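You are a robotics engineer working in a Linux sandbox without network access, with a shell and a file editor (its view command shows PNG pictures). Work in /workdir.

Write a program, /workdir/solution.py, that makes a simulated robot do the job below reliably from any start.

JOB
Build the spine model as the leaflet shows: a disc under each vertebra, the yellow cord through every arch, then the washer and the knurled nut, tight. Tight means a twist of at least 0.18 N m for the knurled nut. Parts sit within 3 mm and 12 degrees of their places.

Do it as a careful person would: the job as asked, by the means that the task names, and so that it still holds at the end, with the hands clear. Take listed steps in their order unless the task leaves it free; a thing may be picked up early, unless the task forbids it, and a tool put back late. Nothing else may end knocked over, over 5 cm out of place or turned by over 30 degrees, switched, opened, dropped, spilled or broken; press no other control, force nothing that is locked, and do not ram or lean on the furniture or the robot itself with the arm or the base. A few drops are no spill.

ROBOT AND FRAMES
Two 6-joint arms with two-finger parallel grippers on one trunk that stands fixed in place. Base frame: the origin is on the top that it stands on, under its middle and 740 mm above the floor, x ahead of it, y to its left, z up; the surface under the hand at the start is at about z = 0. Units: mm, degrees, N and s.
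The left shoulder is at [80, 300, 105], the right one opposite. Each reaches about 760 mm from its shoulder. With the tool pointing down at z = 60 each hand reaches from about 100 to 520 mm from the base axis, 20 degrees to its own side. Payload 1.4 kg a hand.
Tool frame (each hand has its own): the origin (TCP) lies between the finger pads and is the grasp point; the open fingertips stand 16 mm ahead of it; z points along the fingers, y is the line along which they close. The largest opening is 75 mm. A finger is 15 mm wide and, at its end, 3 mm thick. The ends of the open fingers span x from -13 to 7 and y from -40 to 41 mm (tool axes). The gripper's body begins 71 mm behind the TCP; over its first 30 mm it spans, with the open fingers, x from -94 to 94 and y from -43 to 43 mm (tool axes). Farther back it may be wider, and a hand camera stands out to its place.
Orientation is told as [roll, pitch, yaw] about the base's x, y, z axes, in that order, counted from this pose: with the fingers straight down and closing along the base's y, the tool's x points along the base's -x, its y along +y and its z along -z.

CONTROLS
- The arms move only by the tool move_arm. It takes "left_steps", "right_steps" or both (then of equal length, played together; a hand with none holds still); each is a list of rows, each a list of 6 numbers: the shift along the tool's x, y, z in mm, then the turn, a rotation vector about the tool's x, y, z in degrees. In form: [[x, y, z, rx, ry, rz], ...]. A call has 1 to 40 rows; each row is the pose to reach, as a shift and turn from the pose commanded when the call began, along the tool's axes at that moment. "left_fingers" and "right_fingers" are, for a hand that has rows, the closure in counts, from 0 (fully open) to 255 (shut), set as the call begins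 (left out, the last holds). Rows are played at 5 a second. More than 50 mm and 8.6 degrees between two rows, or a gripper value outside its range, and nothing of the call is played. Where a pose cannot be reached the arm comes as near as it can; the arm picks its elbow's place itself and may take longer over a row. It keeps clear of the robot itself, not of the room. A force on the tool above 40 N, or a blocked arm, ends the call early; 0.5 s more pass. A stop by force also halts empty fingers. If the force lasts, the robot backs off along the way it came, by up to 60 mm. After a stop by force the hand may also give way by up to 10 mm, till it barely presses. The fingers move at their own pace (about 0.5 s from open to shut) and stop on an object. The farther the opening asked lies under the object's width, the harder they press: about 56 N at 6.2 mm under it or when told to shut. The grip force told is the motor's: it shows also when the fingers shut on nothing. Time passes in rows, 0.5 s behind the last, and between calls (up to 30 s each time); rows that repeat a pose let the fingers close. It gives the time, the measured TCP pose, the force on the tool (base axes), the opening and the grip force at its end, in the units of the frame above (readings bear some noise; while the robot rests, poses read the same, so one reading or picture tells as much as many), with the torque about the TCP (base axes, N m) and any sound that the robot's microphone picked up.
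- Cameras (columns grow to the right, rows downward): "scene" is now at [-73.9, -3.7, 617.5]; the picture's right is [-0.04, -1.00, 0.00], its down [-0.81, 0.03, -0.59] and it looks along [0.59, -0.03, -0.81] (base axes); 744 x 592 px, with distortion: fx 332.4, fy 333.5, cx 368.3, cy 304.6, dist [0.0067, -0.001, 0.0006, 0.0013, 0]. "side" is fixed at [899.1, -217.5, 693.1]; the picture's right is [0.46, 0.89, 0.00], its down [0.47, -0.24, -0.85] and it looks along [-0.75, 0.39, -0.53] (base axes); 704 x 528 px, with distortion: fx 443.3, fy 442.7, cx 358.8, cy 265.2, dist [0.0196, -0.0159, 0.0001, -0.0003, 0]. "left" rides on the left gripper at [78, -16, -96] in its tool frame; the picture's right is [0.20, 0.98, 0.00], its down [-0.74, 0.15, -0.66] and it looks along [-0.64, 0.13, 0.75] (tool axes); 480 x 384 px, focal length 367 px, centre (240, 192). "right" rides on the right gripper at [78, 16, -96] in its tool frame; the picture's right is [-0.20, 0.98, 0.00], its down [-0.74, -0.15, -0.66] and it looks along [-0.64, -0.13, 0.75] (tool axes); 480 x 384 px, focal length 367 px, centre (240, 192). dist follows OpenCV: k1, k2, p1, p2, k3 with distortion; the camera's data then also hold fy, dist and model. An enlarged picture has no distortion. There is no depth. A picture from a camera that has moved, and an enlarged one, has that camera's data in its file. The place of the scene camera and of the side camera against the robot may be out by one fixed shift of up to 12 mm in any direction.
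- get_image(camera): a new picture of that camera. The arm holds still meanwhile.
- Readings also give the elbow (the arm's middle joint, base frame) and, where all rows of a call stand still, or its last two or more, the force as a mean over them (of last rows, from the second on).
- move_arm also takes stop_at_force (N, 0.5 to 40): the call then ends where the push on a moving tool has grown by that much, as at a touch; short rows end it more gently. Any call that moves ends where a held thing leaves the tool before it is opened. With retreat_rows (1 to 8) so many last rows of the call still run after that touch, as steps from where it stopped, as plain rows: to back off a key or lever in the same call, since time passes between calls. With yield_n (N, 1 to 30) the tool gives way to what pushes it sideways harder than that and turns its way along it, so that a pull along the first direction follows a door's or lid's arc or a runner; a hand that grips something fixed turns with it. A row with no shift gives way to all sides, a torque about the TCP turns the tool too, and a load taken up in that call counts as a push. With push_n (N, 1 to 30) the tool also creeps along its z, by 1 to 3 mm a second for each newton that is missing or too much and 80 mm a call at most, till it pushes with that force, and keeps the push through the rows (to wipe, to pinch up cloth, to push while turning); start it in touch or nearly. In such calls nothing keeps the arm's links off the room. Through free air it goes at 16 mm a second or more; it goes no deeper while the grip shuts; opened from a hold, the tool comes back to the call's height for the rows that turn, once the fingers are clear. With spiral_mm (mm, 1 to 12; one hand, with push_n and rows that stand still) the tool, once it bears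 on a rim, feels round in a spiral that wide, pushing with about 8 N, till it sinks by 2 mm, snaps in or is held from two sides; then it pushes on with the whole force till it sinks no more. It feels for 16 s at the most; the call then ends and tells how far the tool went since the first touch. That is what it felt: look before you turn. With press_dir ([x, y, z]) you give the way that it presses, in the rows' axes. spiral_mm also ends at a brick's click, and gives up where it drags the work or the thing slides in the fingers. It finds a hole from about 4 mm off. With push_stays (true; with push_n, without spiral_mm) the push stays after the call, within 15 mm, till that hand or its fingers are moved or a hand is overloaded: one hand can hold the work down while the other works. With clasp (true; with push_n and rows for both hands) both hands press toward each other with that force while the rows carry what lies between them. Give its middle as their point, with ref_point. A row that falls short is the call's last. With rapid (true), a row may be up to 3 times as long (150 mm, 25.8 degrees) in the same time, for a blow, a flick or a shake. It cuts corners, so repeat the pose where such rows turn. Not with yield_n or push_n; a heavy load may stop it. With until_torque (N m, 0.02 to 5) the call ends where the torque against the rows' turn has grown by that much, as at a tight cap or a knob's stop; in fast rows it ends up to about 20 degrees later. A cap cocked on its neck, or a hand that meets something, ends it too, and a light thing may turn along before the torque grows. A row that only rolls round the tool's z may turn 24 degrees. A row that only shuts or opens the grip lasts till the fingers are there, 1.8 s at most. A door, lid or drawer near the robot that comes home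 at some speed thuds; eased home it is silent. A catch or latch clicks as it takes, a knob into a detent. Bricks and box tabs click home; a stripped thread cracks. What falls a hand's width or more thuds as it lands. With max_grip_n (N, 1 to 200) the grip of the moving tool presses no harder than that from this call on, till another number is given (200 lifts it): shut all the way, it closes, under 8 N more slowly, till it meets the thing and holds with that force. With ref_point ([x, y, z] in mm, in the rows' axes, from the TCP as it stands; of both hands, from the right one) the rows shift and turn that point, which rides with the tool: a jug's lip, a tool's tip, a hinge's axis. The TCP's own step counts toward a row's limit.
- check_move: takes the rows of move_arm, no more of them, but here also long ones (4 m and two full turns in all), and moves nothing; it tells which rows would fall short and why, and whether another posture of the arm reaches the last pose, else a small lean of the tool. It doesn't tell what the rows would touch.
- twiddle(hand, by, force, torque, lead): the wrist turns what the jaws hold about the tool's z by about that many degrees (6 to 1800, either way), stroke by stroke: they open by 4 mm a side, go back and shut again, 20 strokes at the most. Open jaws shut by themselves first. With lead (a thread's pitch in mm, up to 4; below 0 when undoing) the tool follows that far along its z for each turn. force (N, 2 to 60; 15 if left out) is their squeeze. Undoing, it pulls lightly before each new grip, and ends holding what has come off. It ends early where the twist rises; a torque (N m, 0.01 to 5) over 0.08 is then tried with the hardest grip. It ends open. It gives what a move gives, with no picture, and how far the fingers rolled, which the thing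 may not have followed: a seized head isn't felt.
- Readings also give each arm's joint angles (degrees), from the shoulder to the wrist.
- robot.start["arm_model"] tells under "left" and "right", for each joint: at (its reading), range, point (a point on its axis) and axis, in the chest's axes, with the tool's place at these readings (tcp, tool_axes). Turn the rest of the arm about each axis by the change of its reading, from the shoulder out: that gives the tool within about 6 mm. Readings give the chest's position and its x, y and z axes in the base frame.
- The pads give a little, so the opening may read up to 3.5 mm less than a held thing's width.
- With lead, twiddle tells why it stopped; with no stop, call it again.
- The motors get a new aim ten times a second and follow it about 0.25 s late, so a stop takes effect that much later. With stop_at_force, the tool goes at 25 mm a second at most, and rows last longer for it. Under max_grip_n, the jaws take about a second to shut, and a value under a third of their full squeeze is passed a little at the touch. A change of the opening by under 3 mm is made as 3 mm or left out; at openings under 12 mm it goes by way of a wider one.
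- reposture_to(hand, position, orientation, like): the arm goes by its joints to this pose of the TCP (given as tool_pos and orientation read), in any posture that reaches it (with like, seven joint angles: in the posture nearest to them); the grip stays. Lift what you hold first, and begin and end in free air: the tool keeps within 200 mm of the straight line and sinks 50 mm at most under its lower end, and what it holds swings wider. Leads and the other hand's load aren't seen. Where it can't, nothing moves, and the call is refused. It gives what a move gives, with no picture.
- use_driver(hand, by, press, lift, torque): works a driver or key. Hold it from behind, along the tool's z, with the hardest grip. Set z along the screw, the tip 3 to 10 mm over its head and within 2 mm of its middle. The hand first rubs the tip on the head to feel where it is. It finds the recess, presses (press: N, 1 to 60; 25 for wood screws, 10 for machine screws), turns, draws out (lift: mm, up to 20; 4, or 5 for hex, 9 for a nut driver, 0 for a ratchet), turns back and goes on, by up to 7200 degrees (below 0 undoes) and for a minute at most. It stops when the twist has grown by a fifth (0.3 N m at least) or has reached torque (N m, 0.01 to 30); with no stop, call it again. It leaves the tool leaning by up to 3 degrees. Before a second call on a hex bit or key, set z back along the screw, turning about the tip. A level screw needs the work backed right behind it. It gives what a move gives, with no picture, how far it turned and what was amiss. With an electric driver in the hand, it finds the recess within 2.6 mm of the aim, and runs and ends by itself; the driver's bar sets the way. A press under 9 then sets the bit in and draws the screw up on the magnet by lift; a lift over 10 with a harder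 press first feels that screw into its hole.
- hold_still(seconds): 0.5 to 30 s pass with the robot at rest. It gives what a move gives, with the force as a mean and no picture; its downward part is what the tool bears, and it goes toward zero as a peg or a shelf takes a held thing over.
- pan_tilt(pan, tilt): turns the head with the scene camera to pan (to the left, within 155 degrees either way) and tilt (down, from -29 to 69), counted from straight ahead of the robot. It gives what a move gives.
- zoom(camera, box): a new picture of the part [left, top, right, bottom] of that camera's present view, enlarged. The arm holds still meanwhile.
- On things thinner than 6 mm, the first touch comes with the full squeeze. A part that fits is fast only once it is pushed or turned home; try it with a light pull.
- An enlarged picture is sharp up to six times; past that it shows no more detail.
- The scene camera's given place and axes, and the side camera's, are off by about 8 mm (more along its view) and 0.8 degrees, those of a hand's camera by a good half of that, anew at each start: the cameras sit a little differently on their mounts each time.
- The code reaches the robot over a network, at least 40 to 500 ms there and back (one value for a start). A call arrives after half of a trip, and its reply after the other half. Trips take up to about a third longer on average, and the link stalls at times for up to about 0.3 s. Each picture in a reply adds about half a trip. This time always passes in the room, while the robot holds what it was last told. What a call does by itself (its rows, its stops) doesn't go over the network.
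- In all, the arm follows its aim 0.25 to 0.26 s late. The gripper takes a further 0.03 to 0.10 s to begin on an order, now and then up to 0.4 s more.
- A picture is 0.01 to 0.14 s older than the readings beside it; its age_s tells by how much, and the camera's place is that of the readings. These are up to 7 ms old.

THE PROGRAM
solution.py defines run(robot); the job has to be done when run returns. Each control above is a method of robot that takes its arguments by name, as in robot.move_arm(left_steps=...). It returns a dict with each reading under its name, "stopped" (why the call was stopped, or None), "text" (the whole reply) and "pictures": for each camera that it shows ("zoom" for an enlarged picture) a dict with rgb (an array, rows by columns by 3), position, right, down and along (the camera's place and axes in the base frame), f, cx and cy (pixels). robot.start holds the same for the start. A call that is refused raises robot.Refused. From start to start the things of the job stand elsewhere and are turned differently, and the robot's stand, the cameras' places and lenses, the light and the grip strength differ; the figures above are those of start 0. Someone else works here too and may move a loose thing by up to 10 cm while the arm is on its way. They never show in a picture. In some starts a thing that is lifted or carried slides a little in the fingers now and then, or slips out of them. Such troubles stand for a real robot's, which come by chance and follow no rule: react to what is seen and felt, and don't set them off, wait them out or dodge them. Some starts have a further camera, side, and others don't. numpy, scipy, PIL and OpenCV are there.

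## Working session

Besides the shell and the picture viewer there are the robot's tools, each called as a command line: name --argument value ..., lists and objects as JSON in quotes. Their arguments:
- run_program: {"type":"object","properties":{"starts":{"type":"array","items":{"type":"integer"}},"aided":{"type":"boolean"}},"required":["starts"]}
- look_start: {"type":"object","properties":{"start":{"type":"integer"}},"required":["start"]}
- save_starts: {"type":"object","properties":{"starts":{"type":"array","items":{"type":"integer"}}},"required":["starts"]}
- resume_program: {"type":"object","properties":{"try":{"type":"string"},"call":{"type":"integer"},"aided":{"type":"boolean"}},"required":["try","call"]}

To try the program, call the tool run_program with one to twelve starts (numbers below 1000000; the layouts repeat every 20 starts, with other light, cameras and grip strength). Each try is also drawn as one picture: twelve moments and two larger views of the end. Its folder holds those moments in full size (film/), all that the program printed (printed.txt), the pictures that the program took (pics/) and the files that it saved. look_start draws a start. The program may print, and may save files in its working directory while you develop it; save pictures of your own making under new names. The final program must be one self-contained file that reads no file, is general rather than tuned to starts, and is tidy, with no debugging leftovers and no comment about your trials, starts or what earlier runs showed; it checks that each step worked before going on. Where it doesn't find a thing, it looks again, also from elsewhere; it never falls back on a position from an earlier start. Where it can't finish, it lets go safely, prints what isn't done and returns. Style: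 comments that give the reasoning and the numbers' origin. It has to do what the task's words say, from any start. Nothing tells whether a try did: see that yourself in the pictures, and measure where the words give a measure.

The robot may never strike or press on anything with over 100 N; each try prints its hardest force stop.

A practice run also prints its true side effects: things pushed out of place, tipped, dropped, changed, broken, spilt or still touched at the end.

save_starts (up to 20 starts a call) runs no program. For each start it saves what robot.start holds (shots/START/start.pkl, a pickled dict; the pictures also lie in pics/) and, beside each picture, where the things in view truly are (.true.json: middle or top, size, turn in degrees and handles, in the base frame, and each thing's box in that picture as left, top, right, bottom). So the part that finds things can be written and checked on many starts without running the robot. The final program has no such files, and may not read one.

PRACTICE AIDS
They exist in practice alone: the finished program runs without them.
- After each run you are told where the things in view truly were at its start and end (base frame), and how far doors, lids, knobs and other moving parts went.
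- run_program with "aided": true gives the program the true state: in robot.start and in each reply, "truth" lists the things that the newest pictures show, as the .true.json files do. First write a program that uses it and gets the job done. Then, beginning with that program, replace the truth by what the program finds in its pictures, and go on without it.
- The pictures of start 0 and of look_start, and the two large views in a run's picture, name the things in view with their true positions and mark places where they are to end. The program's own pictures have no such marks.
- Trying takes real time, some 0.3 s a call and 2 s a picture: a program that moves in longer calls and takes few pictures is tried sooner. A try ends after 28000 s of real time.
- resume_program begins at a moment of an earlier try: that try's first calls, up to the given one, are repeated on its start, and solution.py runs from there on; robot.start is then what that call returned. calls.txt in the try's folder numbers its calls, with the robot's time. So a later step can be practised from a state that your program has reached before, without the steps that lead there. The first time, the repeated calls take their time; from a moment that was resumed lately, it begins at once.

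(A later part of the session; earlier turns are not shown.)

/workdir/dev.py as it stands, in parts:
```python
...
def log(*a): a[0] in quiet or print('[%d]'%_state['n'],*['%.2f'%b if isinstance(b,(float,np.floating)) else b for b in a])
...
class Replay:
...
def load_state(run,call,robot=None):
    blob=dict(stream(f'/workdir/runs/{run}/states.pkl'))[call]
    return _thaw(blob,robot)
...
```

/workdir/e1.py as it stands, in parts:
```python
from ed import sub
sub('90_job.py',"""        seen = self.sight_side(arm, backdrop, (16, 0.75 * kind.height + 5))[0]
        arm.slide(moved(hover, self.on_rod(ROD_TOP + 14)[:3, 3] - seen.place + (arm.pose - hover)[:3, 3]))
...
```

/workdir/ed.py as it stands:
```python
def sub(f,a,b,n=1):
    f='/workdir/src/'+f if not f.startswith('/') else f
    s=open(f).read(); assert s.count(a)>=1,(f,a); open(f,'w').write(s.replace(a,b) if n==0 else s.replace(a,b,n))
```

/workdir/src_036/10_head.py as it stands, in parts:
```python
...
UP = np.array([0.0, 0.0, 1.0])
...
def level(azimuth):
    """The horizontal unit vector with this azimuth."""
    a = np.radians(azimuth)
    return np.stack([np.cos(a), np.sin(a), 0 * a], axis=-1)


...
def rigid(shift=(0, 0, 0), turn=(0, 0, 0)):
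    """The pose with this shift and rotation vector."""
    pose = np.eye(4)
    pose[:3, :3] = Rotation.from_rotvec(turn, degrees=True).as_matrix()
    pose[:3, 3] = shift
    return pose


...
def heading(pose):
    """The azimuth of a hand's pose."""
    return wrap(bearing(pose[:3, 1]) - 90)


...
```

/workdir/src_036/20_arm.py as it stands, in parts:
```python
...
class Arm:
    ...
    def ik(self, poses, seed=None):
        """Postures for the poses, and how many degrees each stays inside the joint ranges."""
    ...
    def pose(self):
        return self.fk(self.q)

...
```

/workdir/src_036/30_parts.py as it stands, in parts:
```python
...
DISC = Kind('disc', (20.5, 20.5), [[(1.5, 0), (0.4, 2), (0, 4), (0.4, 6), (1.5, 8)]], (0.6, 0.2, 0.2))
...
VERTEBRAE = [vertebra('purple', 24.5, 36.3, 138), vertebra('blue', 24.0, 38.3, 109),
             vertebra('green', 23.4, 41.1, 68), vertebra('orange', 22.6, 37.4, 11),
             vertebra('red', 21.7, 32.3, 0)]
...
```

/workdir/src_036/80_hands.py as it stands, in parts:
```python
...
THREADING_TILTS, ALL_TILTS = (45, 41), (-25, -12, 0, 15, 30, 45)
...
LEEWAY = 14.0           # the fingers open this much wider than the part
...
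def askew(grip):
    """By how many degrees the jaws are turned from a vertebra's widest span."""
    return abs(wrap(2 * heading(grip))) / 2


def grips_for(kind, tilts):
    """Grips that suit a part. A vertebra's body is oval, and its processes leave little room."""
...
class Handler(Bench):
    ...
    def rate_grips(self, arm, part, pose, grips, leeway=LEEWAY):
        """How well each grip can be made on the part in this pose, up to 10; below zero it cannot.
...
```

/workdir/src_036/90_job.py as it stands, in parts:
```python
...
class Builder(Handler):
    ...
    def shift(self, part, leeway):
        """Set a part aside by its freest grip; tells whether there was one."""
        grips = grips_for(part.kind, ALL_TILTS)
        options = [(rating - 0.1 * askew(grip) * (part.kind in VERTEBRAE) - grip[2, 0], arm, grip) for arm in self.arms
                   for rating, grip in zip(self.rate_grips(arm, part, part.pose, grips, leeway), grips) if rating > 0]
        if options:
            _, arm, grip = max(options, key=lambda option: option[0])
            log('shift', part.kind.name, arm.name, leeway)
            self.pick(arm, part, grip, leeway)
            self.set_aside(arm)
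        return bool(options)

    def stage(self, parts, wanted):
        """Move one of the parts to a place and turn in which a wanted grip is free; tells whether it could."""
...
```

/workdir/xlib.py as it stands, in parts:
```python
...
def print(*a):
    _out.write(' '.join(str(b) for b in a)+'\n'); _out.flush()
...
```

```bash
cd /workdir && cat > /tmp/e.py <<'EOF'
import sys; sys.path.insert(0,'/workdir')
from ed import sub
sub('90_job.py','''        grips = grips_for(part.kind, ALL_TILTS)
        options = [(rating - 0.1 * askew(grip) * (part.kind in VERTEBRAE) - grip[2, 0], arm, grip) for arm in self.arms
                   for rating, grip in zip(self.rate_grips(arm, part, part.pose, grips, leeway), grips) if rating > 0]
        if options:
            _, arm, grip = max(options, key=lambda option: option[0])
            log('shift', part.kind.name, arm.name, leeway)
''','''        grips = grips_for(part.kind, ALL_TILTS)
        if leeway < LEEWAY:
            # Rolled by 4 degrees, both fingers still meet the part while the gripper's body is 8 mm aside.
            grips += [rigid(0.7 * UP, roll * level(heading(grip))) @ grip for grip in grips for roll in (-4, 4)]
        faults = [0.1 * askew(grip) * (part.kind in VERTEBRAE) + grip[2, 0] + 25 * abs(grip[2, 1]) for grip in grips]
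        options = [(rating - faults[k], arm, grips[k]) for arm in self.arms
                   for k, rating in enumerate(self.rate_grips(arm, part, part.pose, grips, leeway)) if rating > 0]
        if options:
            _, arm, grip = max(options, key=lambda option: option[0])
            log('shift', part.kind.name, arm.name, leeway, _, grip[2, :3], heading(grip))
''')
EOF
python3 /tmp/e.py; cat > t23.py <<'EOF'
from dev import *
for run,call in (("036_start93",309),("035_start73",298),("035_start60",325)):
    J=load_state(run,call,Replay(run))
    J.failed=[]
    part=[p for p in J.loose if p.kind is DISC][0]
    J.pick=lambda arm,part,grip,leeway: print('  pick',arm.name,leeway,'tilt',np.degrees(np.arccos(-grip[2,2])).round(),'az',heading(part.pose@grip).round(),'roll',np.degrees(grip[2,1]).round(),J.rate_grips(arm,part,part.pose,[grip],leeway), arm.ik(part.pose@grip))
    J.set_aside=lambda arm:None
    print(run,part.place)
    for lw in (14,7): J.shift(part,lw)
EOF
python3 t23.py; cat dev.py | head -40
```

```text
036_start93 [600.14 301.37  -0.56]
[0] shift disc left 7 5.02 [-0.5  -0.07 -0.86] 0.00
  pick left 7 tilt 30.0 az 0.0 roll -4.0 [6.27] (array([-1.66, 45.1 , 68.69, 36.24, 85.7 ,  0.57]), np.float64(51.76237579378436))
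035_start73 [609.69 304.89  -4.66]
[0] shift disc left 7 5.73 [-0.5  -0.07 -0.86] 0.00
  pick left 7 tilt 30.0 az 0.0 roll -4.0 [6.98] (array([-2.03, 47.9 , 64.64, 37.54, 85.52,  0.25]), np.float64(50.463761589142045))
035_start60 [530.43 332.93  -3.95]
[0] shift disc left 14 3.94 [-0.71  0.   -0.71] -30.00
  pick left 14 tilt 45.0 az -30.0 roll 0.0 [3.24] (array([-11.39,  25.54, 107.34,  10.25,  62.13, -31.93]), np.float64(60.130629993095795))
[0] shift disc left 7 10.71 [-0.71  0.   -0.71] -30.00
  pick left 7 tilt 45.0 az -30.0 roll 0.0 [10.] (array([-11.39,  25.54, 107.34,  10.25,  62.13, -31.93]), np.float64(60.130629993095795))
"""offline helpers: import the modules in src as one namespace"""
import glob,pickle,json,numpy as np
np.set_printoptions(precision=2,suppress=True,linewidth=200)
for _f in sorted(glob.glob('/workdir/src/*.py')): exec(compile(open(_f).read(),_f,'exec'),globals())
class Fake:
    class Refused(Exception): pass
    def __init__(s,n): s.start=pickle.load(open(f'/workdir/shots/{n}/start.pkl','rb'))
def truth(n):
    T={}
    for f in sorted(glob.glob(f'/workdir/shots/{n}/pics/*.true.json')):
        for t in json.load(open(f))['things']:
            if 'centre' in t: T[(t['name'],tuple(t['centre']))]=t
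    return list(T.values())
import pickle as _pickle, os
from mont import mont
_state={'n':0,'clock':0,'shown':'/tmp/shown.pkl'}
exec(open('/workdir/show.py').read())
quiet={'trim','found','cal'}
def log(*a): a[0] in quiet or print('[%d]'%_state['n'],*['%.2f'%b if isinstance(b,(float,np.floating)) else b for b in a])
def stream(f):
    out=[]
    with open(f,'rb') as h:
        while True:
            try: out.append(pickle.load(h))
            except Exception: return out
def decode(r):
    r=dict(r); r['pictures']={k:{**p,'rgb':cv2.imdecode(p['rgb'],1)} for k,p in r['pictures'].items()}; return r
class End(BaseException): pass
class Replay:
    class Refused(Exception): pass
    def __init__(s,run):
        s.calls=stream(f'/workdir/runs/{run}/replay.pkl'); s.start=decode(s.calls[0][2]); s.i=0; _state['n']=0
    def __getattr__(s,name):
        def f(**kw):
            s.i+=1
            if s.i>=len(s.calls) or s.calls[s.i][0]!=name: raise End(s.i,name)
            if 'refused' in s.calls[s.i][2]: raise s.Refused(s.calls[s.i][2]['refused'])
            _state['n']+=1; return decode(s.calls[s.i][2])
        return f
def fresh():
```

```bash
cd /workdir && cat src/50_vision.py
```

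```text
# ------------------------------------------------------------------ seeing

def picture_pose(picture):
    pose = rigid(picture['position'])
    pose[:3, :3] = Rotation.from_matrix(np.c_[picture['right'], picture['down'], picture['along']]).as_matrix()
    return pose


class Camera:
    """The scene camera or, with an arm, a hand's camera."""

    def __init__(self, link, name, arm=None):
        self.link, self.name, self.arm = link, name, arm
        picture = link.robot.start['pictures'][name]
        self.size = np.array(picture['rgb'].shape[1::-1])
        self.f, self.middle = picture['f'], np.array([picture['cx'], picture['cy']])
        self.given = self.carried(picture)
        self.mount = np.zeros(6)        # error of the given place, in the camera's own axes

    def carried(self, picture):
        """The picture's given pose against what carries the camera."""
        carrier = self.arm.fk(self.arm.read) if self.arm else np.eye(4)
        return np.linalg.inv(carrier) @ picture_pose(picture)

    @property
    def local(self):
        return self.given @ rigid(self.mount[:3], self.mount[3:])

    @property
    def pose(self):
        return self.arm.pose @ self.local if self.arm else self.local

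    def look(self, point=None, half=None):
        """A whole picture, or one enlarged to show this many mm round a point."""
        if point is None:
            return View(self, self.link.call('get_image', camera=self.name)['pictures'][self.name])
        seen = apply(np.linalg.inv(self.pose), point)
        # Enlarging more than six times shows nothing new.
        share = np.clip(2 * half * self.f * np.linalg.norm(seen) / seen[2] ** 2 / self.size[1], 1 / 6, 1)
        low = np.clip(self.middle + self.f * seen[:2] / seen[2] - share * self.size / 2, 0, (1 - share) * self.size)
        box = [int(v) for v in (*low, *(low + share * self.size))]
        return View(self, self.link.call('zoom', camera=self.name, box=box)['pictures']['zoom'])


class View:
    """A picture. Its pose is worked out anew each time, so it follows the calibration."""

    def __init__(self, camera, picture):
        self.camera, self.rgb, self.f = camera, np.asarray(picture['rgb'], np.uint8), picture['f']
        self.middle = np.array([picture['cx'], picture['cy']]) - 0.5    # given for pixel corners
        self.given = camera.carried(picture)
        self.angles = camera.arm.q - camera.arm.offset if camera.arm else None

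    @property
    def local(self):
        return self.given @ rigid(self.camera.mount[:3], self.camera.mount[3:])

    @property
    def pose(self):
        arm = self.camera.arm
        return arm.fk(self.angles + arm.offset) @ self.local if arm else self.local

    @property
    def lens(self):
        """The projection of directions in the base frame."""
        return np.c_[self.f * np.eye(3, 2), [*self.middle, 1]] @ self.pose[:3, :3].T

    def pixels(self, points):
        seen = apply(np.linalg.inv(self.pose), points)
        return self.middle + self.f * seen[..., :2] / np.maximum(seen[..., 2:], 1)

    def border(self, points):
        """How many pixels inside the picture the points lie."""
        at = self.pixels(points)
        return np.minimum(at, np.array(self.rgb.shape[1::-1]) - 1 - at).min(axis=-1)

    def colours(self, points):
        """The picture resampled at a grid of points."""
        at = self.pixels(points).astype(np.float32)
        stride = np.median(np.linalg.norm(np.diff(at, axis=1), axis=2))
        rgb = cv2.GaussianBlur(self.rgb, (0, 0), min(stride, 20) / 2.5) if stride > 1.3 else self.rgb
        return cv2.remap(rgb, at[..., 0], at[..., 1], cv2.INTER_CUBIC, borderMode=cv2.BORDER_REPLICATE)


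class Stencil(View):
    """A view in which only that is light which an earlier one from the same place does not show."""

    def __init__(self, view, earlier):
        vars(self).update(vars(view))
        now, before = (cv2.GaussianBlur(np.float32(each.rgb), (0, 0), 1.0) + 1 for each in (view, earlier))

        def laid_over(creep):
            warp = (np.eye(3) + np.outer([*creep, 0], UP)) @ view.lens @ np.linalg.inv(earlier.lens)
            return cv2.warpPerspective(before, warp, now.shape[1::-1], borderMode=cv2.BORDER_REPLICATE)

        # A resting arm may creep by a few pixels unread, and the exposure differs from picture to picture.
        window = cv2.createHanningWindow(now.shape[1::-1], cv2.CV_32F)
        creep = cv2.phaseCorrelate(np.log(laid_over((0, 0))[..., 1]), np.log(now[..., 1]), window)[0]
        then = laid_over(np.multiply(creep, np.hypot(*creep) < 12))
        ratios = (now / then).reshape(-1, 3)
        counts, edges = np.histogram(ratios[:, 1], 50, (0.7, 1.4))
        then *= np.median(ratios[np.abs(ratios[:, 1] - edges[np.argmax(counts)]) < 0.05], axis=0)
        # Grain makes a difference of up to 4 per cent, and more along sharp edges.
        change = np.abs(now - then) - 0.15 * (cv2.dilate(then, None) - cv2.erode(then, None))
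        light = np.interp((change / (np.minimum(now, then) + 25)).max(axis=2), [0.04, 0.14], [100, 200])
        self.rgb = np.uint8(np.dstack([light] * 3))


def on_level(eye, through, z):
    """Where the ray from the eye through a point reaches height z."""
    return eye + (through - eye) * (z - eye[2]) / (through[2] - eye[2])


class Patch:
    """An upright cut-out of a view round a point, measured in mm at that point's distance.

    Outlines are matched against the direction of its edges, whose strength is capped,
    so neither the light nor the background's contrast matters much.
    """

    def __init__(self, view, centre, half, scale, tone, screens=None, smear=0.0):
        self.view, self.centre, self.scale = view, np.asarray(centre, float), scale
        self.eye = view.pose[:3, 3]
        self.depth = np.linalg.norm(self.centre - self.eye)
        along = unit(self.centre - self.eye)
        right = unit(np.cross(along, UP))
        self.axes = np.array([right, np.cross(along, right), along])
        self.half = int(half * scale)
        ticks = np.arange(-self.half, self.half + 1) / scale
        self.points = self.point(np.stack(np.meshgrid(ticks, ticks), axis=-1))
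        self.rgb = cv2.blur(view.colours(self.points), (1, 2 * int(smear * scale) + 1))
        self.shown = (view.border(self.points) > 2).astype(np.uint8)
        if screens is not None:
            spots, radii, depths = self.circles(screens[0], screens[1] + 1.5)
            hides = (depths > 10) & (depths < self.depth + 10) & (np.abs(spots).max(axis=1) < half + radii)
            for spot, radius in zip(spots[hides] * scale + self.half, radii[hides] * scale):
                cv2.circle(self.shown, (int(spot[0]), int(spot[1])), int(radius), 0, -1)
        smooth = cv2.GaussianBlur(np.log(self.rgb.astype(np.float32) + 12), (0, 0), 1.0)
        gx, gy = (cv2.Scharr(smooth, -1, k, 1 - k) / 32 for k in (1, 0))
        strength = np.sqrt((gx * gx + gy * gy).mean(axis=2)) + 1e-6
        grain = max(0.008, 3 * np.percentile(strength, 25))
        # Two layers hold an edge's direction without its sign, two the rise of the thing's own tone.
        plain = np.dstack([(gx * gx - gy * gy).mean(axis=2), 2 * (gx * gy).mean(axis=2)])
        rise = np.dstack([gx @ tone, gy @ tone])
        self.toned = np.any(tone)
        self.field = np.dstack([plain / (strength * (strength + grain))[..., None],
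                                rise / (np.linalg.norm(rise, axis=2, keepdims=True) + 2 * grain)])
        self.field = (self.field * self.shown[..., None]).astype(np.float32)

    def point(self, shift):
        return self.centre + shift @ self.axes[:2]

    def flat(self, points):
        seen = (points - self.eye) @ self.axes.T
        return seen[..., :2] * self.depth / np.maximum(seen[..., 2:], 1)

    def circles(self, centres, radii):
        depth = (centres - self.eye) @ self.axes[2]
        return self.flat(centres), radii * self.depth / np.maximum(depth, 1), depth

    def at(self, image, spots):
        index = np.clip(np.round(spots * self.scale).astype(int) + self.half, 0, 2 * self.half)
        return image[index[:, 1], index[:, 0]]

    def scores(self, outline, reach):
        """The outline's fit, 1 at best, for every shift up to reach (across, down) in mm.

        An outline has a row for each sample: x, y, outward normal, weight, and 1 if the
        thing's tone falls outward there.
        """
        half = self.half - np.round(np.broadcast_to(reach, 2) * self.scale).astype(int)
        spots = outline[:, :2] * self.scale + half
        keep = ((spots >= 0) & (spots < 2 * half)).all(axis=1)
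        spots, (nx, ny, weight, edge) = spots[keep], outline[keep, 2:].T
        signed = 0.5 * edge * self.toned
        values = np.c_[(1 - signed) * (nx * nx - ny * ny), (1 - signed) * 2 * nx * ny, -signed * nx, -signed * ny]
        template = np.zeros((2 * half[1] + 1, 2 * half[0] + 1, 4), np.float32)
        for corner in ((0, 0), (0, 1), (1, 0), (1, 1)):
            cell = spots.astype(int) + corner
            share = (1 - np.abs(spots - cell)).prod(axis=1) * weight / outline[:, 4].sum()
            np.add.at(template, (cell[:, 1], cell[:, 0]), values * share[:, None])
        return cv2.matchTemplate(self.field, template, cv2.TM_CCORR)

    def match(self, outline, reach):
        """The best fit and the shift that gives it."""
        scores = self.scores(outline, reach)
        row, column = np.unravel_index(np.argmax(scores), scores.shape)
        top = np.array([summit(scores[row], column), summit(scores[:, column], row)])
        return scores[row, column], (top - (np.array(scores.shape[::-1]) - 1) / 2) / self.scale

    def adjust(self, outline_of, doubts):
        """The values (mm or degrees, each about 0) that lay an outline finely on the edges near it."""
        outline = outline_of(np.zeros(len(doubts)))
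        outline = outline[self.at(self.shown, outline[:, :2]) > 0]
        if len(outline) < 8:
            return np.zeros(len(doubts))
        spots, normals = outline[:, :2], outline[:, 2:4]
        rates = []
        for change in np.eye(len(doubts)):
            other = outline_of(change)[:, :4]
            other = other[cKDTree(other * [1, 1, 3, 3]).query(outline[:, :4] * [1, 1, 3, 3])[1]]
            rates.append(((other[:, :2] - spots) * unit(normals + other[:, 2:])).sum(axis=1))
        rates = np.clip(np.transpose(rates), -1.3, 1.3)
        ticks = np.arange(-25, 26) / 10
        at = ((spots[:, None] + ticks[:, None] * normals[:, None]) * self.scale + self.half).astype(np.float32)
        across = cv2.remap(cv2.GaussianBlur(self.rgb.astype(np.float32), (0, 0), 0.7), at, None, cv2.INTER_CUBIC)
        steep = (np.gradient(across, 0.1 * self.scale, axis=1) ** 2).mean(axis=2) + 1e-3
        values = np.zeros(len(doubts))
        for window in np.geomspace(1.0, 0.9 / self.scale, 14):
            pull = steep * np.exp(-0.5 * ((ticks - (rates @ values)[:, None]) / window) ** 2) + 1e-12
            # An edge counts in full from about three grey levels a pixel, and is good to 0.3 mm.
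            weight = outline[:, 4] * pull.max(axis=1) / (pull.max(axis=1) + 9) / 0.3 ** 2
            values = np.linalg.solve(rates.T * weight @ rates + np.diag(1 / np.square(doubts)),
                                     rates.T * weight @ (pull @ ticks / pull.sum(axis=1)))
        return values

    def locate(self, outline, reach):
        """The best fit of a rigid outline, and its finely adjusted shift."""
        score, shift = self.match(outline, reach)
        doubts = np.clip(np.broadcast_to(reach, 2), 1e-3, 1)
        return score, shift + self.adjust(lambda more: outline + np.r_[shift + more, 0, 0, 0, 0], doubts)

    def share_shown(self, outline, shift):
        return np.average(self.at(self.shown, outline[:, :2] + shift), weights=outline[:, 4])


def summit(values, index):
    """The top of the parabola through a maximum and its neighbours."""
    if not 0 < index < len(values) - 1:
        return float(index)
    before, top, after = values[index - 1:index + 2]
    return index + 0.5 * (before - after) / min(before - 2 * top + after, -1e-9)


def samples(polygon, weight=1.0, edge=1.0):
    """Outline rows along a closed convex polygon, about one to the mm."""
    sides = np.roll(polygon, -1, axis=0) - polygon
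    along = np.r_[0, np.cumsum(np.linalg.norm(sides, axis=1))]
    count = int(along[-1]) + 8
    at = (np.arange(count) + 0.5) * along[-1] / count
    k = np.searchsorted(along, at) - 1
    spots = polygon[k] + unit(sides[k]) * (at - along[k])[:, None]
    normals = unit(sides[k])[:, ::-1] * [1, -1]
    normals *= np.sign(((spots - polygon.mean(axis=0)) * normals).sum())
    return np.c_[spots, normals, np.full(count, weight * along[-1] / count), np.full(count, edge)]


CIRCLE = level(np.arange(0, 360, 7.5))


def silhouette(clouds):
    """The outline of the union of the convex hulls of some flat point clouds."""
    hulls = [cv2.convexHull(cloud.astype(np.float32))[:, 0].astype(float) for cloud in clouds]
    outline = np.vstack([samples(hull) for hull in hulls])
    low = outline[:, :2].min(axis=0) - 2
    filled = np.zeros(((outline[:, :2].max(axis=0) + 2 - low) * 4).astype(int)[::-1], np.uint8)
    for hull in hulls:
        cv2.fillConvexPoly(filled, np.round((hull - low) * 4).astype(np.int32), 1)
    outside = np.round((outline[:, :2] + 0.5 * outline[:, 2:4] - low) * 4).astype(int)
    return outline[filled[outside[:, 1], outside[:, 0]] == 0]


def rod_clouds(patch, shape, pose):
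    ends = [patch.circles(apply(pose, end.reshape(-1, 3)), shape.radii) for end in (shape.starts, shape.ends)]
    return list(np.hstack([spots[:, None] + radii[:, None, None] * CIRCLE[::2, :2] for spots, radii, _ in ends]))


def part_outline(patch, kind, pose):
    """A part's silhouette, the near rim of its top and the rim of its hole."""
    def ring(half_axes, z):
        return patch.flat(apply(pose, CIRCLE * [*half_axes, 0] + z * UP))

    clouds = [np.vstack([ring(kind.half_axes - inset, z) for inset, z in rings]) for rings in kind.pieces]
    outline = [silhouette(clouds + rod_clouds(patch, kind.shape, pose))]
    # The top's edges fade out as the view gets grazing.
    plain = min(1, 5 * unit(patch.eye - pose[:3, 3] - kind.height * pose[:3, 2]) @ pose[:3, 2] - 0.15)
    if plain > 0 and not isinstance(patch.view, Stencil):
        rim = samples(ring(kind.half_axes - kind.pieces[-1][-1][0], kind.height), plain * (0.5 if kind.hue is None else 0.2), 0)
        hole = ring([kind.hole] * 2, kind.height)
        inward = unit(np.roll(hole, 1, axis=0) - np.roll(hole, -1, axis=0))[:, ::-1] * [-1, 1]
        outline += [rim[rim[:, 2:4] @ (patch.axes[:2] @ pose[:3, 2]) < 0],
                    np.c_[hole, inward, np.tile([1.3 * plain, kind is DISC], (len(hole), 1))]]
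    return np.vstack(outline)


class Sighting:
    """A part's match in one view, sought up to reach mm from where it is expected."""

    def __init__(self, view, part, reach, scale, screens=None):
        self.kind, self.reach = part.kind, reach
        shape = part.kind.shape
        extent = np.linalg.norm(np.maximum(-shape.low, shape.high) * [1, 0, 1]) + 6
        # A disc is lighter than the mat, but not than what shows behind it once it is lifted.
        tone = part.kind.tone * (part.kind is not DISC or part.place[2] < 40)
        if isinstance(view, Stencil):
            tone = -NUT.tone
        self.patch = Patch(view, part.top, extent + np.max(reach), scale, tone, screens)
        self.fit(part.pose)

    def fit(self, pose):
        """Match the part as it is turned in this pose."""
        part = Part(self.kind, pose).with_top(self.patch.centre)
        self.outline = part_outline(self.patch, self.kind, part.pose)
        score, self.shift = self.patch.match(self.outline, self.reach)
        self.shown = self.patch.share_shown(self.outline, self.shift)
        self.score = score / max(self.shown, 0.5)
        self.part = part.with_top(self.patch.point(self.shift))
        return score

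    def sharpen(self, depth=5.0, axes=(), turn=4.0, across=1.0):
        """Fit finely; the distance, told by the apparent size, and the turns may change by about so much."""
        start = self.part

        def changed(values):
            pose = turned(start.pose, values[3:] @ np.reshape(axes, (-1, 3)), start.top)
            return moved(pose, values[:2] @ self.patch.axes[:2] + values[2] * unit(start.top - self.patch.eye))

        values = self.patch.adjust(lambda v: part_outline(self.patch, self.kind, changed(v)),
                                   [across, 1, depth] + [turn] * len(axes))
        self.part = Part(self.kind, changed(values))
        self.shift = self.patch.flat(self.part.top)
        self.outline = part_outline(self.patch, self.kind, self.part.pose) - np.r_[self.shift, 0, 0, 0, 0]
        return self

    def at_height(self, z):
        """The part slid along the line of sight until its top is at height z."""
        return self.part.with_top(on_level(self.patch.eye, self.part.top, z))

    def colour(self, radius, percentile=50):
        """Hue, saturation and value on a circle round the hole; on a vertebra below the top, which may glare."""
        spots = self.patch.flat(apply(self.part.pose, CIRCLE * radius + (8 if self.kind in VERTEBRAE else self.kind.height) * UP))
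        shown = self.patch.at(self.patch.shown, spots) > 0
        rgb = np.percentile(self.patch.at(self.patch.rgb, spots[shown] if shown.any() else spots), percentile, axis=0)
        return cv2.cvtColor(np.uint8([[rgb]]), cv2.COLOR_RGB2HSV)[0, 0].astype(float)

    def convinces(self, least=0.5):
        """Whether the outline fits and the colour is right."""
        hue, saturation, value = self.colour(9)
        if self.kind.hue is not None:
            nearest = min(VERTEBRAE, key=lambda kind: abs(wrap(2 * (kind.hue - hue))))
            return self.score > least and saturation > 80 and nearest is self.kind
        dark = value < 0.52 * self.colour(self.kind.radius + 6, 80)[2]
        return self.score > least and (dark if self.kind is NUT else not dark and saturation < 80)


def orient(sightings, axes, steps):
    """Turn a part about these axes, by ever finer steps, while its sightings fit it better."""
    def total(pose):
        return np.mean([sighting.fit(pose) for sighting in sightings])

    best = sightings[0].part.pose
    score = total(best)
    for step in steps:
        for _ in range(4 * bool(axes)):
            poses = [rigid(turn=way * step * np.array(axis)) @ best for axis in axes for way in (-1, 1)]
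            scores = [total(pose) for pose in poses]
            if max(scores) <= score:
                break
            best, score = poses[np.argmax(scores)], max(scores)
    return total(best)


def find_yaw(sighting):
    poses = [rigid(turn=yaw * UP) for yaw in range(0, 360, 12)]
    sighting.fit(max(poses, key=sighting.fit))


def find_attitude(sightings, may_lean):
    """Refine a lying part's turn; it counts as leaning only if that fits clearly better."""
    yaw = [UP] if sightings[0].kind in VERTEBRAE else []
    first = sightings[0].part
    for sighting in sightings:
        sighting.fit(rigid(turn=first.yaw * UP))
    flat_score = orient(sightings, yaw, (6, 3, 1.5))
    best = sightings[0].part.pose
    if may_lean:
        leaning = [first.pose] + [rigid(turn=22 * axis) @ best for axis in level(np.arange(0, 360, 45))]
        sightings[0].fit(max(leaning, key=lambda pose: sum(sighting.fit(pose) for sighting in sightings)))
        score = orient(sightings, yaw + [(1, 0, 0), (0, 1, 0)], (8, 4, 2))
        if score > flat_score + 0.04 and sightings[0].part.slope > 9:
            best = sightings[0].part.pose
    for sighting in sightings:
        sighting.fit(best)


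class Plan:
    """Several views joined into one that looks straight down."""

    pose = rigid((-1e3, 0, 1e6))

    def __init__(self, views):
        self.views = views

    def border(self, points):
        return np.max([view.border(points) for view in self.views], axis=0)

    def colours(self, points):
        best = np.argmax([view.border(points) for view in self.views], axis=0)
        return np.choose(best[..., None], [view.colours(points) for view in self.views])

    def view_of(self, point):
        return max(self.views, key=lambda view: view.border(point))


def rounded(half_sides, corner):
    """The rim of a rectangle with round corners."""
    return CIRCLE * corner + np.sign(CIRCLE + 1e-6) * [half_sides[0] - corner, half_sides[1] - corner, 0]


def find_plate(plan, near, rim, tone, yaws, reach, scale):
    """Fit and pose of a level plate; what lies above or below the height of near shows shifted in the plan."""
    patch = Patch(plan, near, np.linalg.norm(rim.max(axis=0)) + reach + 4, scale, np.float32(tone))
    ray = near - plan.views[0].pose[:3, 3]
    rims = [apply(rigid(near, yaw * UP), rim) - rim[:, 2:] * ray / ray[2] for yaw in yaws]
    fits = [(*patch.match(silhouette([patch.flat(rim)]), reach), yaw) for rim, yaw in zip(rims, yaws)]
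    score, shift, yaw = max(fits, key=lambda fit: fit[0])
    return score, rigid(patch.point(shift), yaw * UP)


def find_leaflet(view, near):
    """The leaflet's pose, from the black square of its last picture."""
    square = apply(near @ rigid(turn=(0, LEAFLET_LEAN - 90, 0)), rounded((35.5, 35.5), 11) + [48, -160, 0])
    patch = Patch(view, square.mean(axis=0), 160, 0.6, NUT.tone)
    score, shift = patch.match(silhouette([patch.flat(square)]), (110, 25))
    show('leaflet', patch, silhouette([patch.flat(square)]), shift, score)
    return moved(near, (score > 0.4) * (on_level(patch.eye, patch.point(shift), patch.centre[2]) - patch.centre))


def find_equipment(plan, mat):
    """The pose of the equipment right of the mat, from the dark line along its foot."""
    across = np.arange(-MAT_HALF[1] - 90, -MAT_HALF[1] + 10)
    grid = np.dstack(np.meshgrid(np.arange(-120, 300, 2.0), across, 0.0, indexing='ij'))
    light = np.median(np.log(plan.colours(apply(mat, grid))[..., 0] + 12.0), axis=0)
    dip = (np.minimum(np.roll(light, 12), np.roll(light, -12)) - light)[12:-12]
    return mat @ rigid((0, across[12 + np.nonzero(dip >= dip.max() - abs(dip.max()) / 4)[0][-1]], 0))


def find_cord_tip(view, tip, reach, scale, screens=None):
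    """Patch, fit and shift of the cord's last 25 mm; it tapers over the last 9."""
    patch = Patch(view, tip, reach + 28, scale, hue_tone(25), screens)
    rings = [(np.cos(a), 9 * np.sin(a) - 9) for a in np.linspace(0, np.pi / 2, 8)] + [(1, -60)]
    outline = silhouette([patch.flat(np.vstack([tip + r * CORD_RADIUS * CIRCLE + z * UP for r, z in rings]))])
    outline = outline[outline[:, 1] < 22]
    outline[outline[:, 1] < 5, 4] *= 2          # only the end tells the height
    score, shift = patch.locate(outline, reach)
    show('cord', patch, outline, shift, score)
    return patch, score, shift


def candidates(plan, kind, mat, leaflet):
    """The likeliest places of a part's top, from its hole and its colour or rim."""
    patch = Patch(plan, apply(mat, [70, 30, kind.height]), 410, 1.0, kind.tone)
    outline = [samples(kind.hole * CIRCLE[:, :2], 3.0, kind is DISC) * [1, 1, -1, -1, 1, 1]]
    if kind.hue is None:
        outline.append(samples((kind.radius - 0.5) * CIRCLE[:, :2]))
    scores = patch.scores(np.vstack(outline), 385)
    if kind.hue is not None:
        hue, saturation, _ = cv2.split(cv2.cvtColor(patch.rgb, cv2.COLOR_RGB2HSV))
        alike = np.clip(1.5 - np.abs(wrap(2.0 * hue - 2 * kind.hue)) / 16, 0, 1) * (saturation > 90)
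        scores = scores + cv2.blur(alike, (25, 25))[25:-25, 25:-25] - 0.7
    rows, columns = np.nonzero((scores == ndimage.maximum_filter(scores, 31)) & (scores > 0.12))
    places = patch.point(np.c_[columns, rows] - 385.0)[np.argsort(-scores[rows, columns])]
    # The leaflet shows look-alikes of every part; in the plan it fans out behind its foot.
    behind, beside, _ = apply(np.linalg.inv(leaflet), places).T
    return places[(behind < 3) | (np.abs(beside) > 210 + 0.25 * behind)]


def inside_mat(mat, point):
    """How far inside the mat's edge a point lies."""
    return (MAT_HALF - np.abs(apply(np.linalg.inv(mat), point)[..., :2])).min(axis=-1)


def rod_patch(view, foot, low, high, reach, scale, screens=None):
    """Patch and outline of the rod between two heights; smearing it lengthwise smooths the thread."""
    patch = Patch(view, foot + (low + high) / 2 * UP, max((high - low) / 2 + 1, reach + 6), scale, WASHER.tone, screens, 1.0)
    heights = np.arange(low, high)
    spots, radii, _ = patch.circles(foot + np.outer(heights, UP), np.where(heights > THREAD_START, THREAD_RADIUS, ROD_RADIUS))
    return patch, np.array([[x + side * r, y, side, 0, 1, 0] for (x, y), r in zip(spots, radii) for side in (-1, 1)])


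def locate_rod(patch, outline, reach):
    """Fit and shift of the rod in one patch; a strip of the cord behind it may be as wide, but is yellow."""
    fits = patch.scores(outline, (reach, 0))[0]
    columns = np.arange(len(fits)) - len(fits) // 2
    colourful = cv2.cvtColor(patch.rgb, cv2.COLOR_RGB2HSV)[:, patch.half + columns, 1].mean(axis=0) / 255
    rough = np.array([columns[np.argmax(fits - colourful / 2 - np.abs(columns) / patch.scale / 100)] / patch.scale, 0])
    score, shift = patch.locate(outline + np.r_[rough, 0, 0, 0, 0], (0.6, 0))
    return score / max(patch.share_shown(outline, rough), 0.4), rough + shift


def find_rod(cuts, near, reach):
    """The place on which several patches of the rod agree; one alone is easily misled by the cord."""
    ticks = np.arange(-reach, reach, 0.2)
    shifts = np.array([(x, y, 0) for x in ticks for y in ticks])
    total = 0
    for patch, outline in cuts:
        fits = patch.scores(outline, (reach, 0))[0]
        total += np.interp(shifts @ patch.axes[0], (np.arange(len(fits)) - len(fits) // 2) / patch.scale, fits, 0, 0)
    return near + shifts[np.argmax(total)]


def find_fingertip(view, arm, side):
    """Patch, fit and shift of one fingertip of the hand that carries the camera."""
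    inner = side * arm.width / 2
    patch = Patch(view, apply(arm.pose, [FINGER_EDGE, inner, 16]), 30, 3.0, NUT.tone)
    outline = silhouette([patch.flat(apply(arm.pose, FINGERTIP * [1, side, 1] + [FINGER_EDGE, inner, 16]))])
    outline = outline[np.linalg.norm(outline[:, :2], axis=1) < 14]
    score, shift = patch.locate(outline, 14)
    show('tip', patch, outline, shift, score)
    return patch, score, shift
```

```bash
cd /workdir && cat src/60_calibration.py
```

```text
# ------------------------------------------------------------- calibration

class Landmark:
    """A point whose place the calibration may change by about doubt (x, y, z)."""

    def __init__(self, place, doubt):
        self.first, self.doubt, self.change = place, np.array(doubt, float), np.zeros(3)

    @property
    def place(self):
        return self.first + self.change


class Calibration:
    """Fits joint offsets, camera mounts and landmarks so that all lines of sight agree."""

    def __init__(self, cameras):
        self.cameras, self.sights, self.fingertips = cameras, [], []

    @staticmethod
    def across(patch, shift):
        """Two directions square to the line of sight, in the camera's axes."""
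        ray = unit(patch.point(shift) - patch.eye)
        right = unit(np.cross(ray, UP))
        return np.array([right, np.cross(ray, right)]) @ patch.view.pose[:3, :3]

    def note(self, patch, shift, landmark, ways=2):
        """The patch's centre, which is fixed to the landmark, was seen shifted by this much."""
        self.sights.append((patch.view, self.across(patch, shift)[:ways], landmark, patch.centre - landmark.place))

    def note_fingertip(self, patch, shift):
        spot = apply(np.linalg.inv(patch.view.camera.arm.pose), patch.centre)
        self.fingertips.append((patch.view, self.across(patch, shift), spot))

    def solve(self):
        # The doubts of joints and mounts are those of the robot's description.
        unknowns = [(camera.arm.offset, np.full(6, 2.5)) for camera in self.cameras if camera.arm]
        unknowns += [(camera.mount, np.array([5, 5, 7, .4, .4, .4]) * (1 if camera.arm else 2)) for camera in self.cameras]
        unknowns += [(mark.change, mark.doubt) for mark in dict.fromkeys(sight[2] for sight in self.sights)]
        views = list(dict.fromkeys(sight[0] for sight in self.sights))
        cuts = np.cumsum([len(doubt) for _, doubt in unknowns])[:-1]

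        def misses(x):
            for (value, doubt), share in zip(unknowns, np.split(x, cuts)):
                value[:] = share * doubt
            poses = {view: view.pose for view in views}
            seen = [(across, poses[view], mark.place + extra) for view, across, mark, extra in self.sights]
            seen += [(across, view.local, spot) for view, across, spot in self.fingertips]
            # Play in the joints lets a line of sight stray by about 2 mrad; a false match counts little.
            angles = np.concatenate([across @ unit((point - pose[:3, 3]) @ pose[:3, :3])
                                     for across, pose, point in seen]) / 0.002
            self.stray = np.median(np.abs(angles)) * 2
            return np.r_[angles / (1 + (angles / 3) ** 2) ** 0.3, x]

        start = np.concatenate([value / doubt for value, doubt in unknowns])
        misses(least_squares(misses, start, method='lm', ftol=1e-4, max_nfev=15 * len(start)).x)
```

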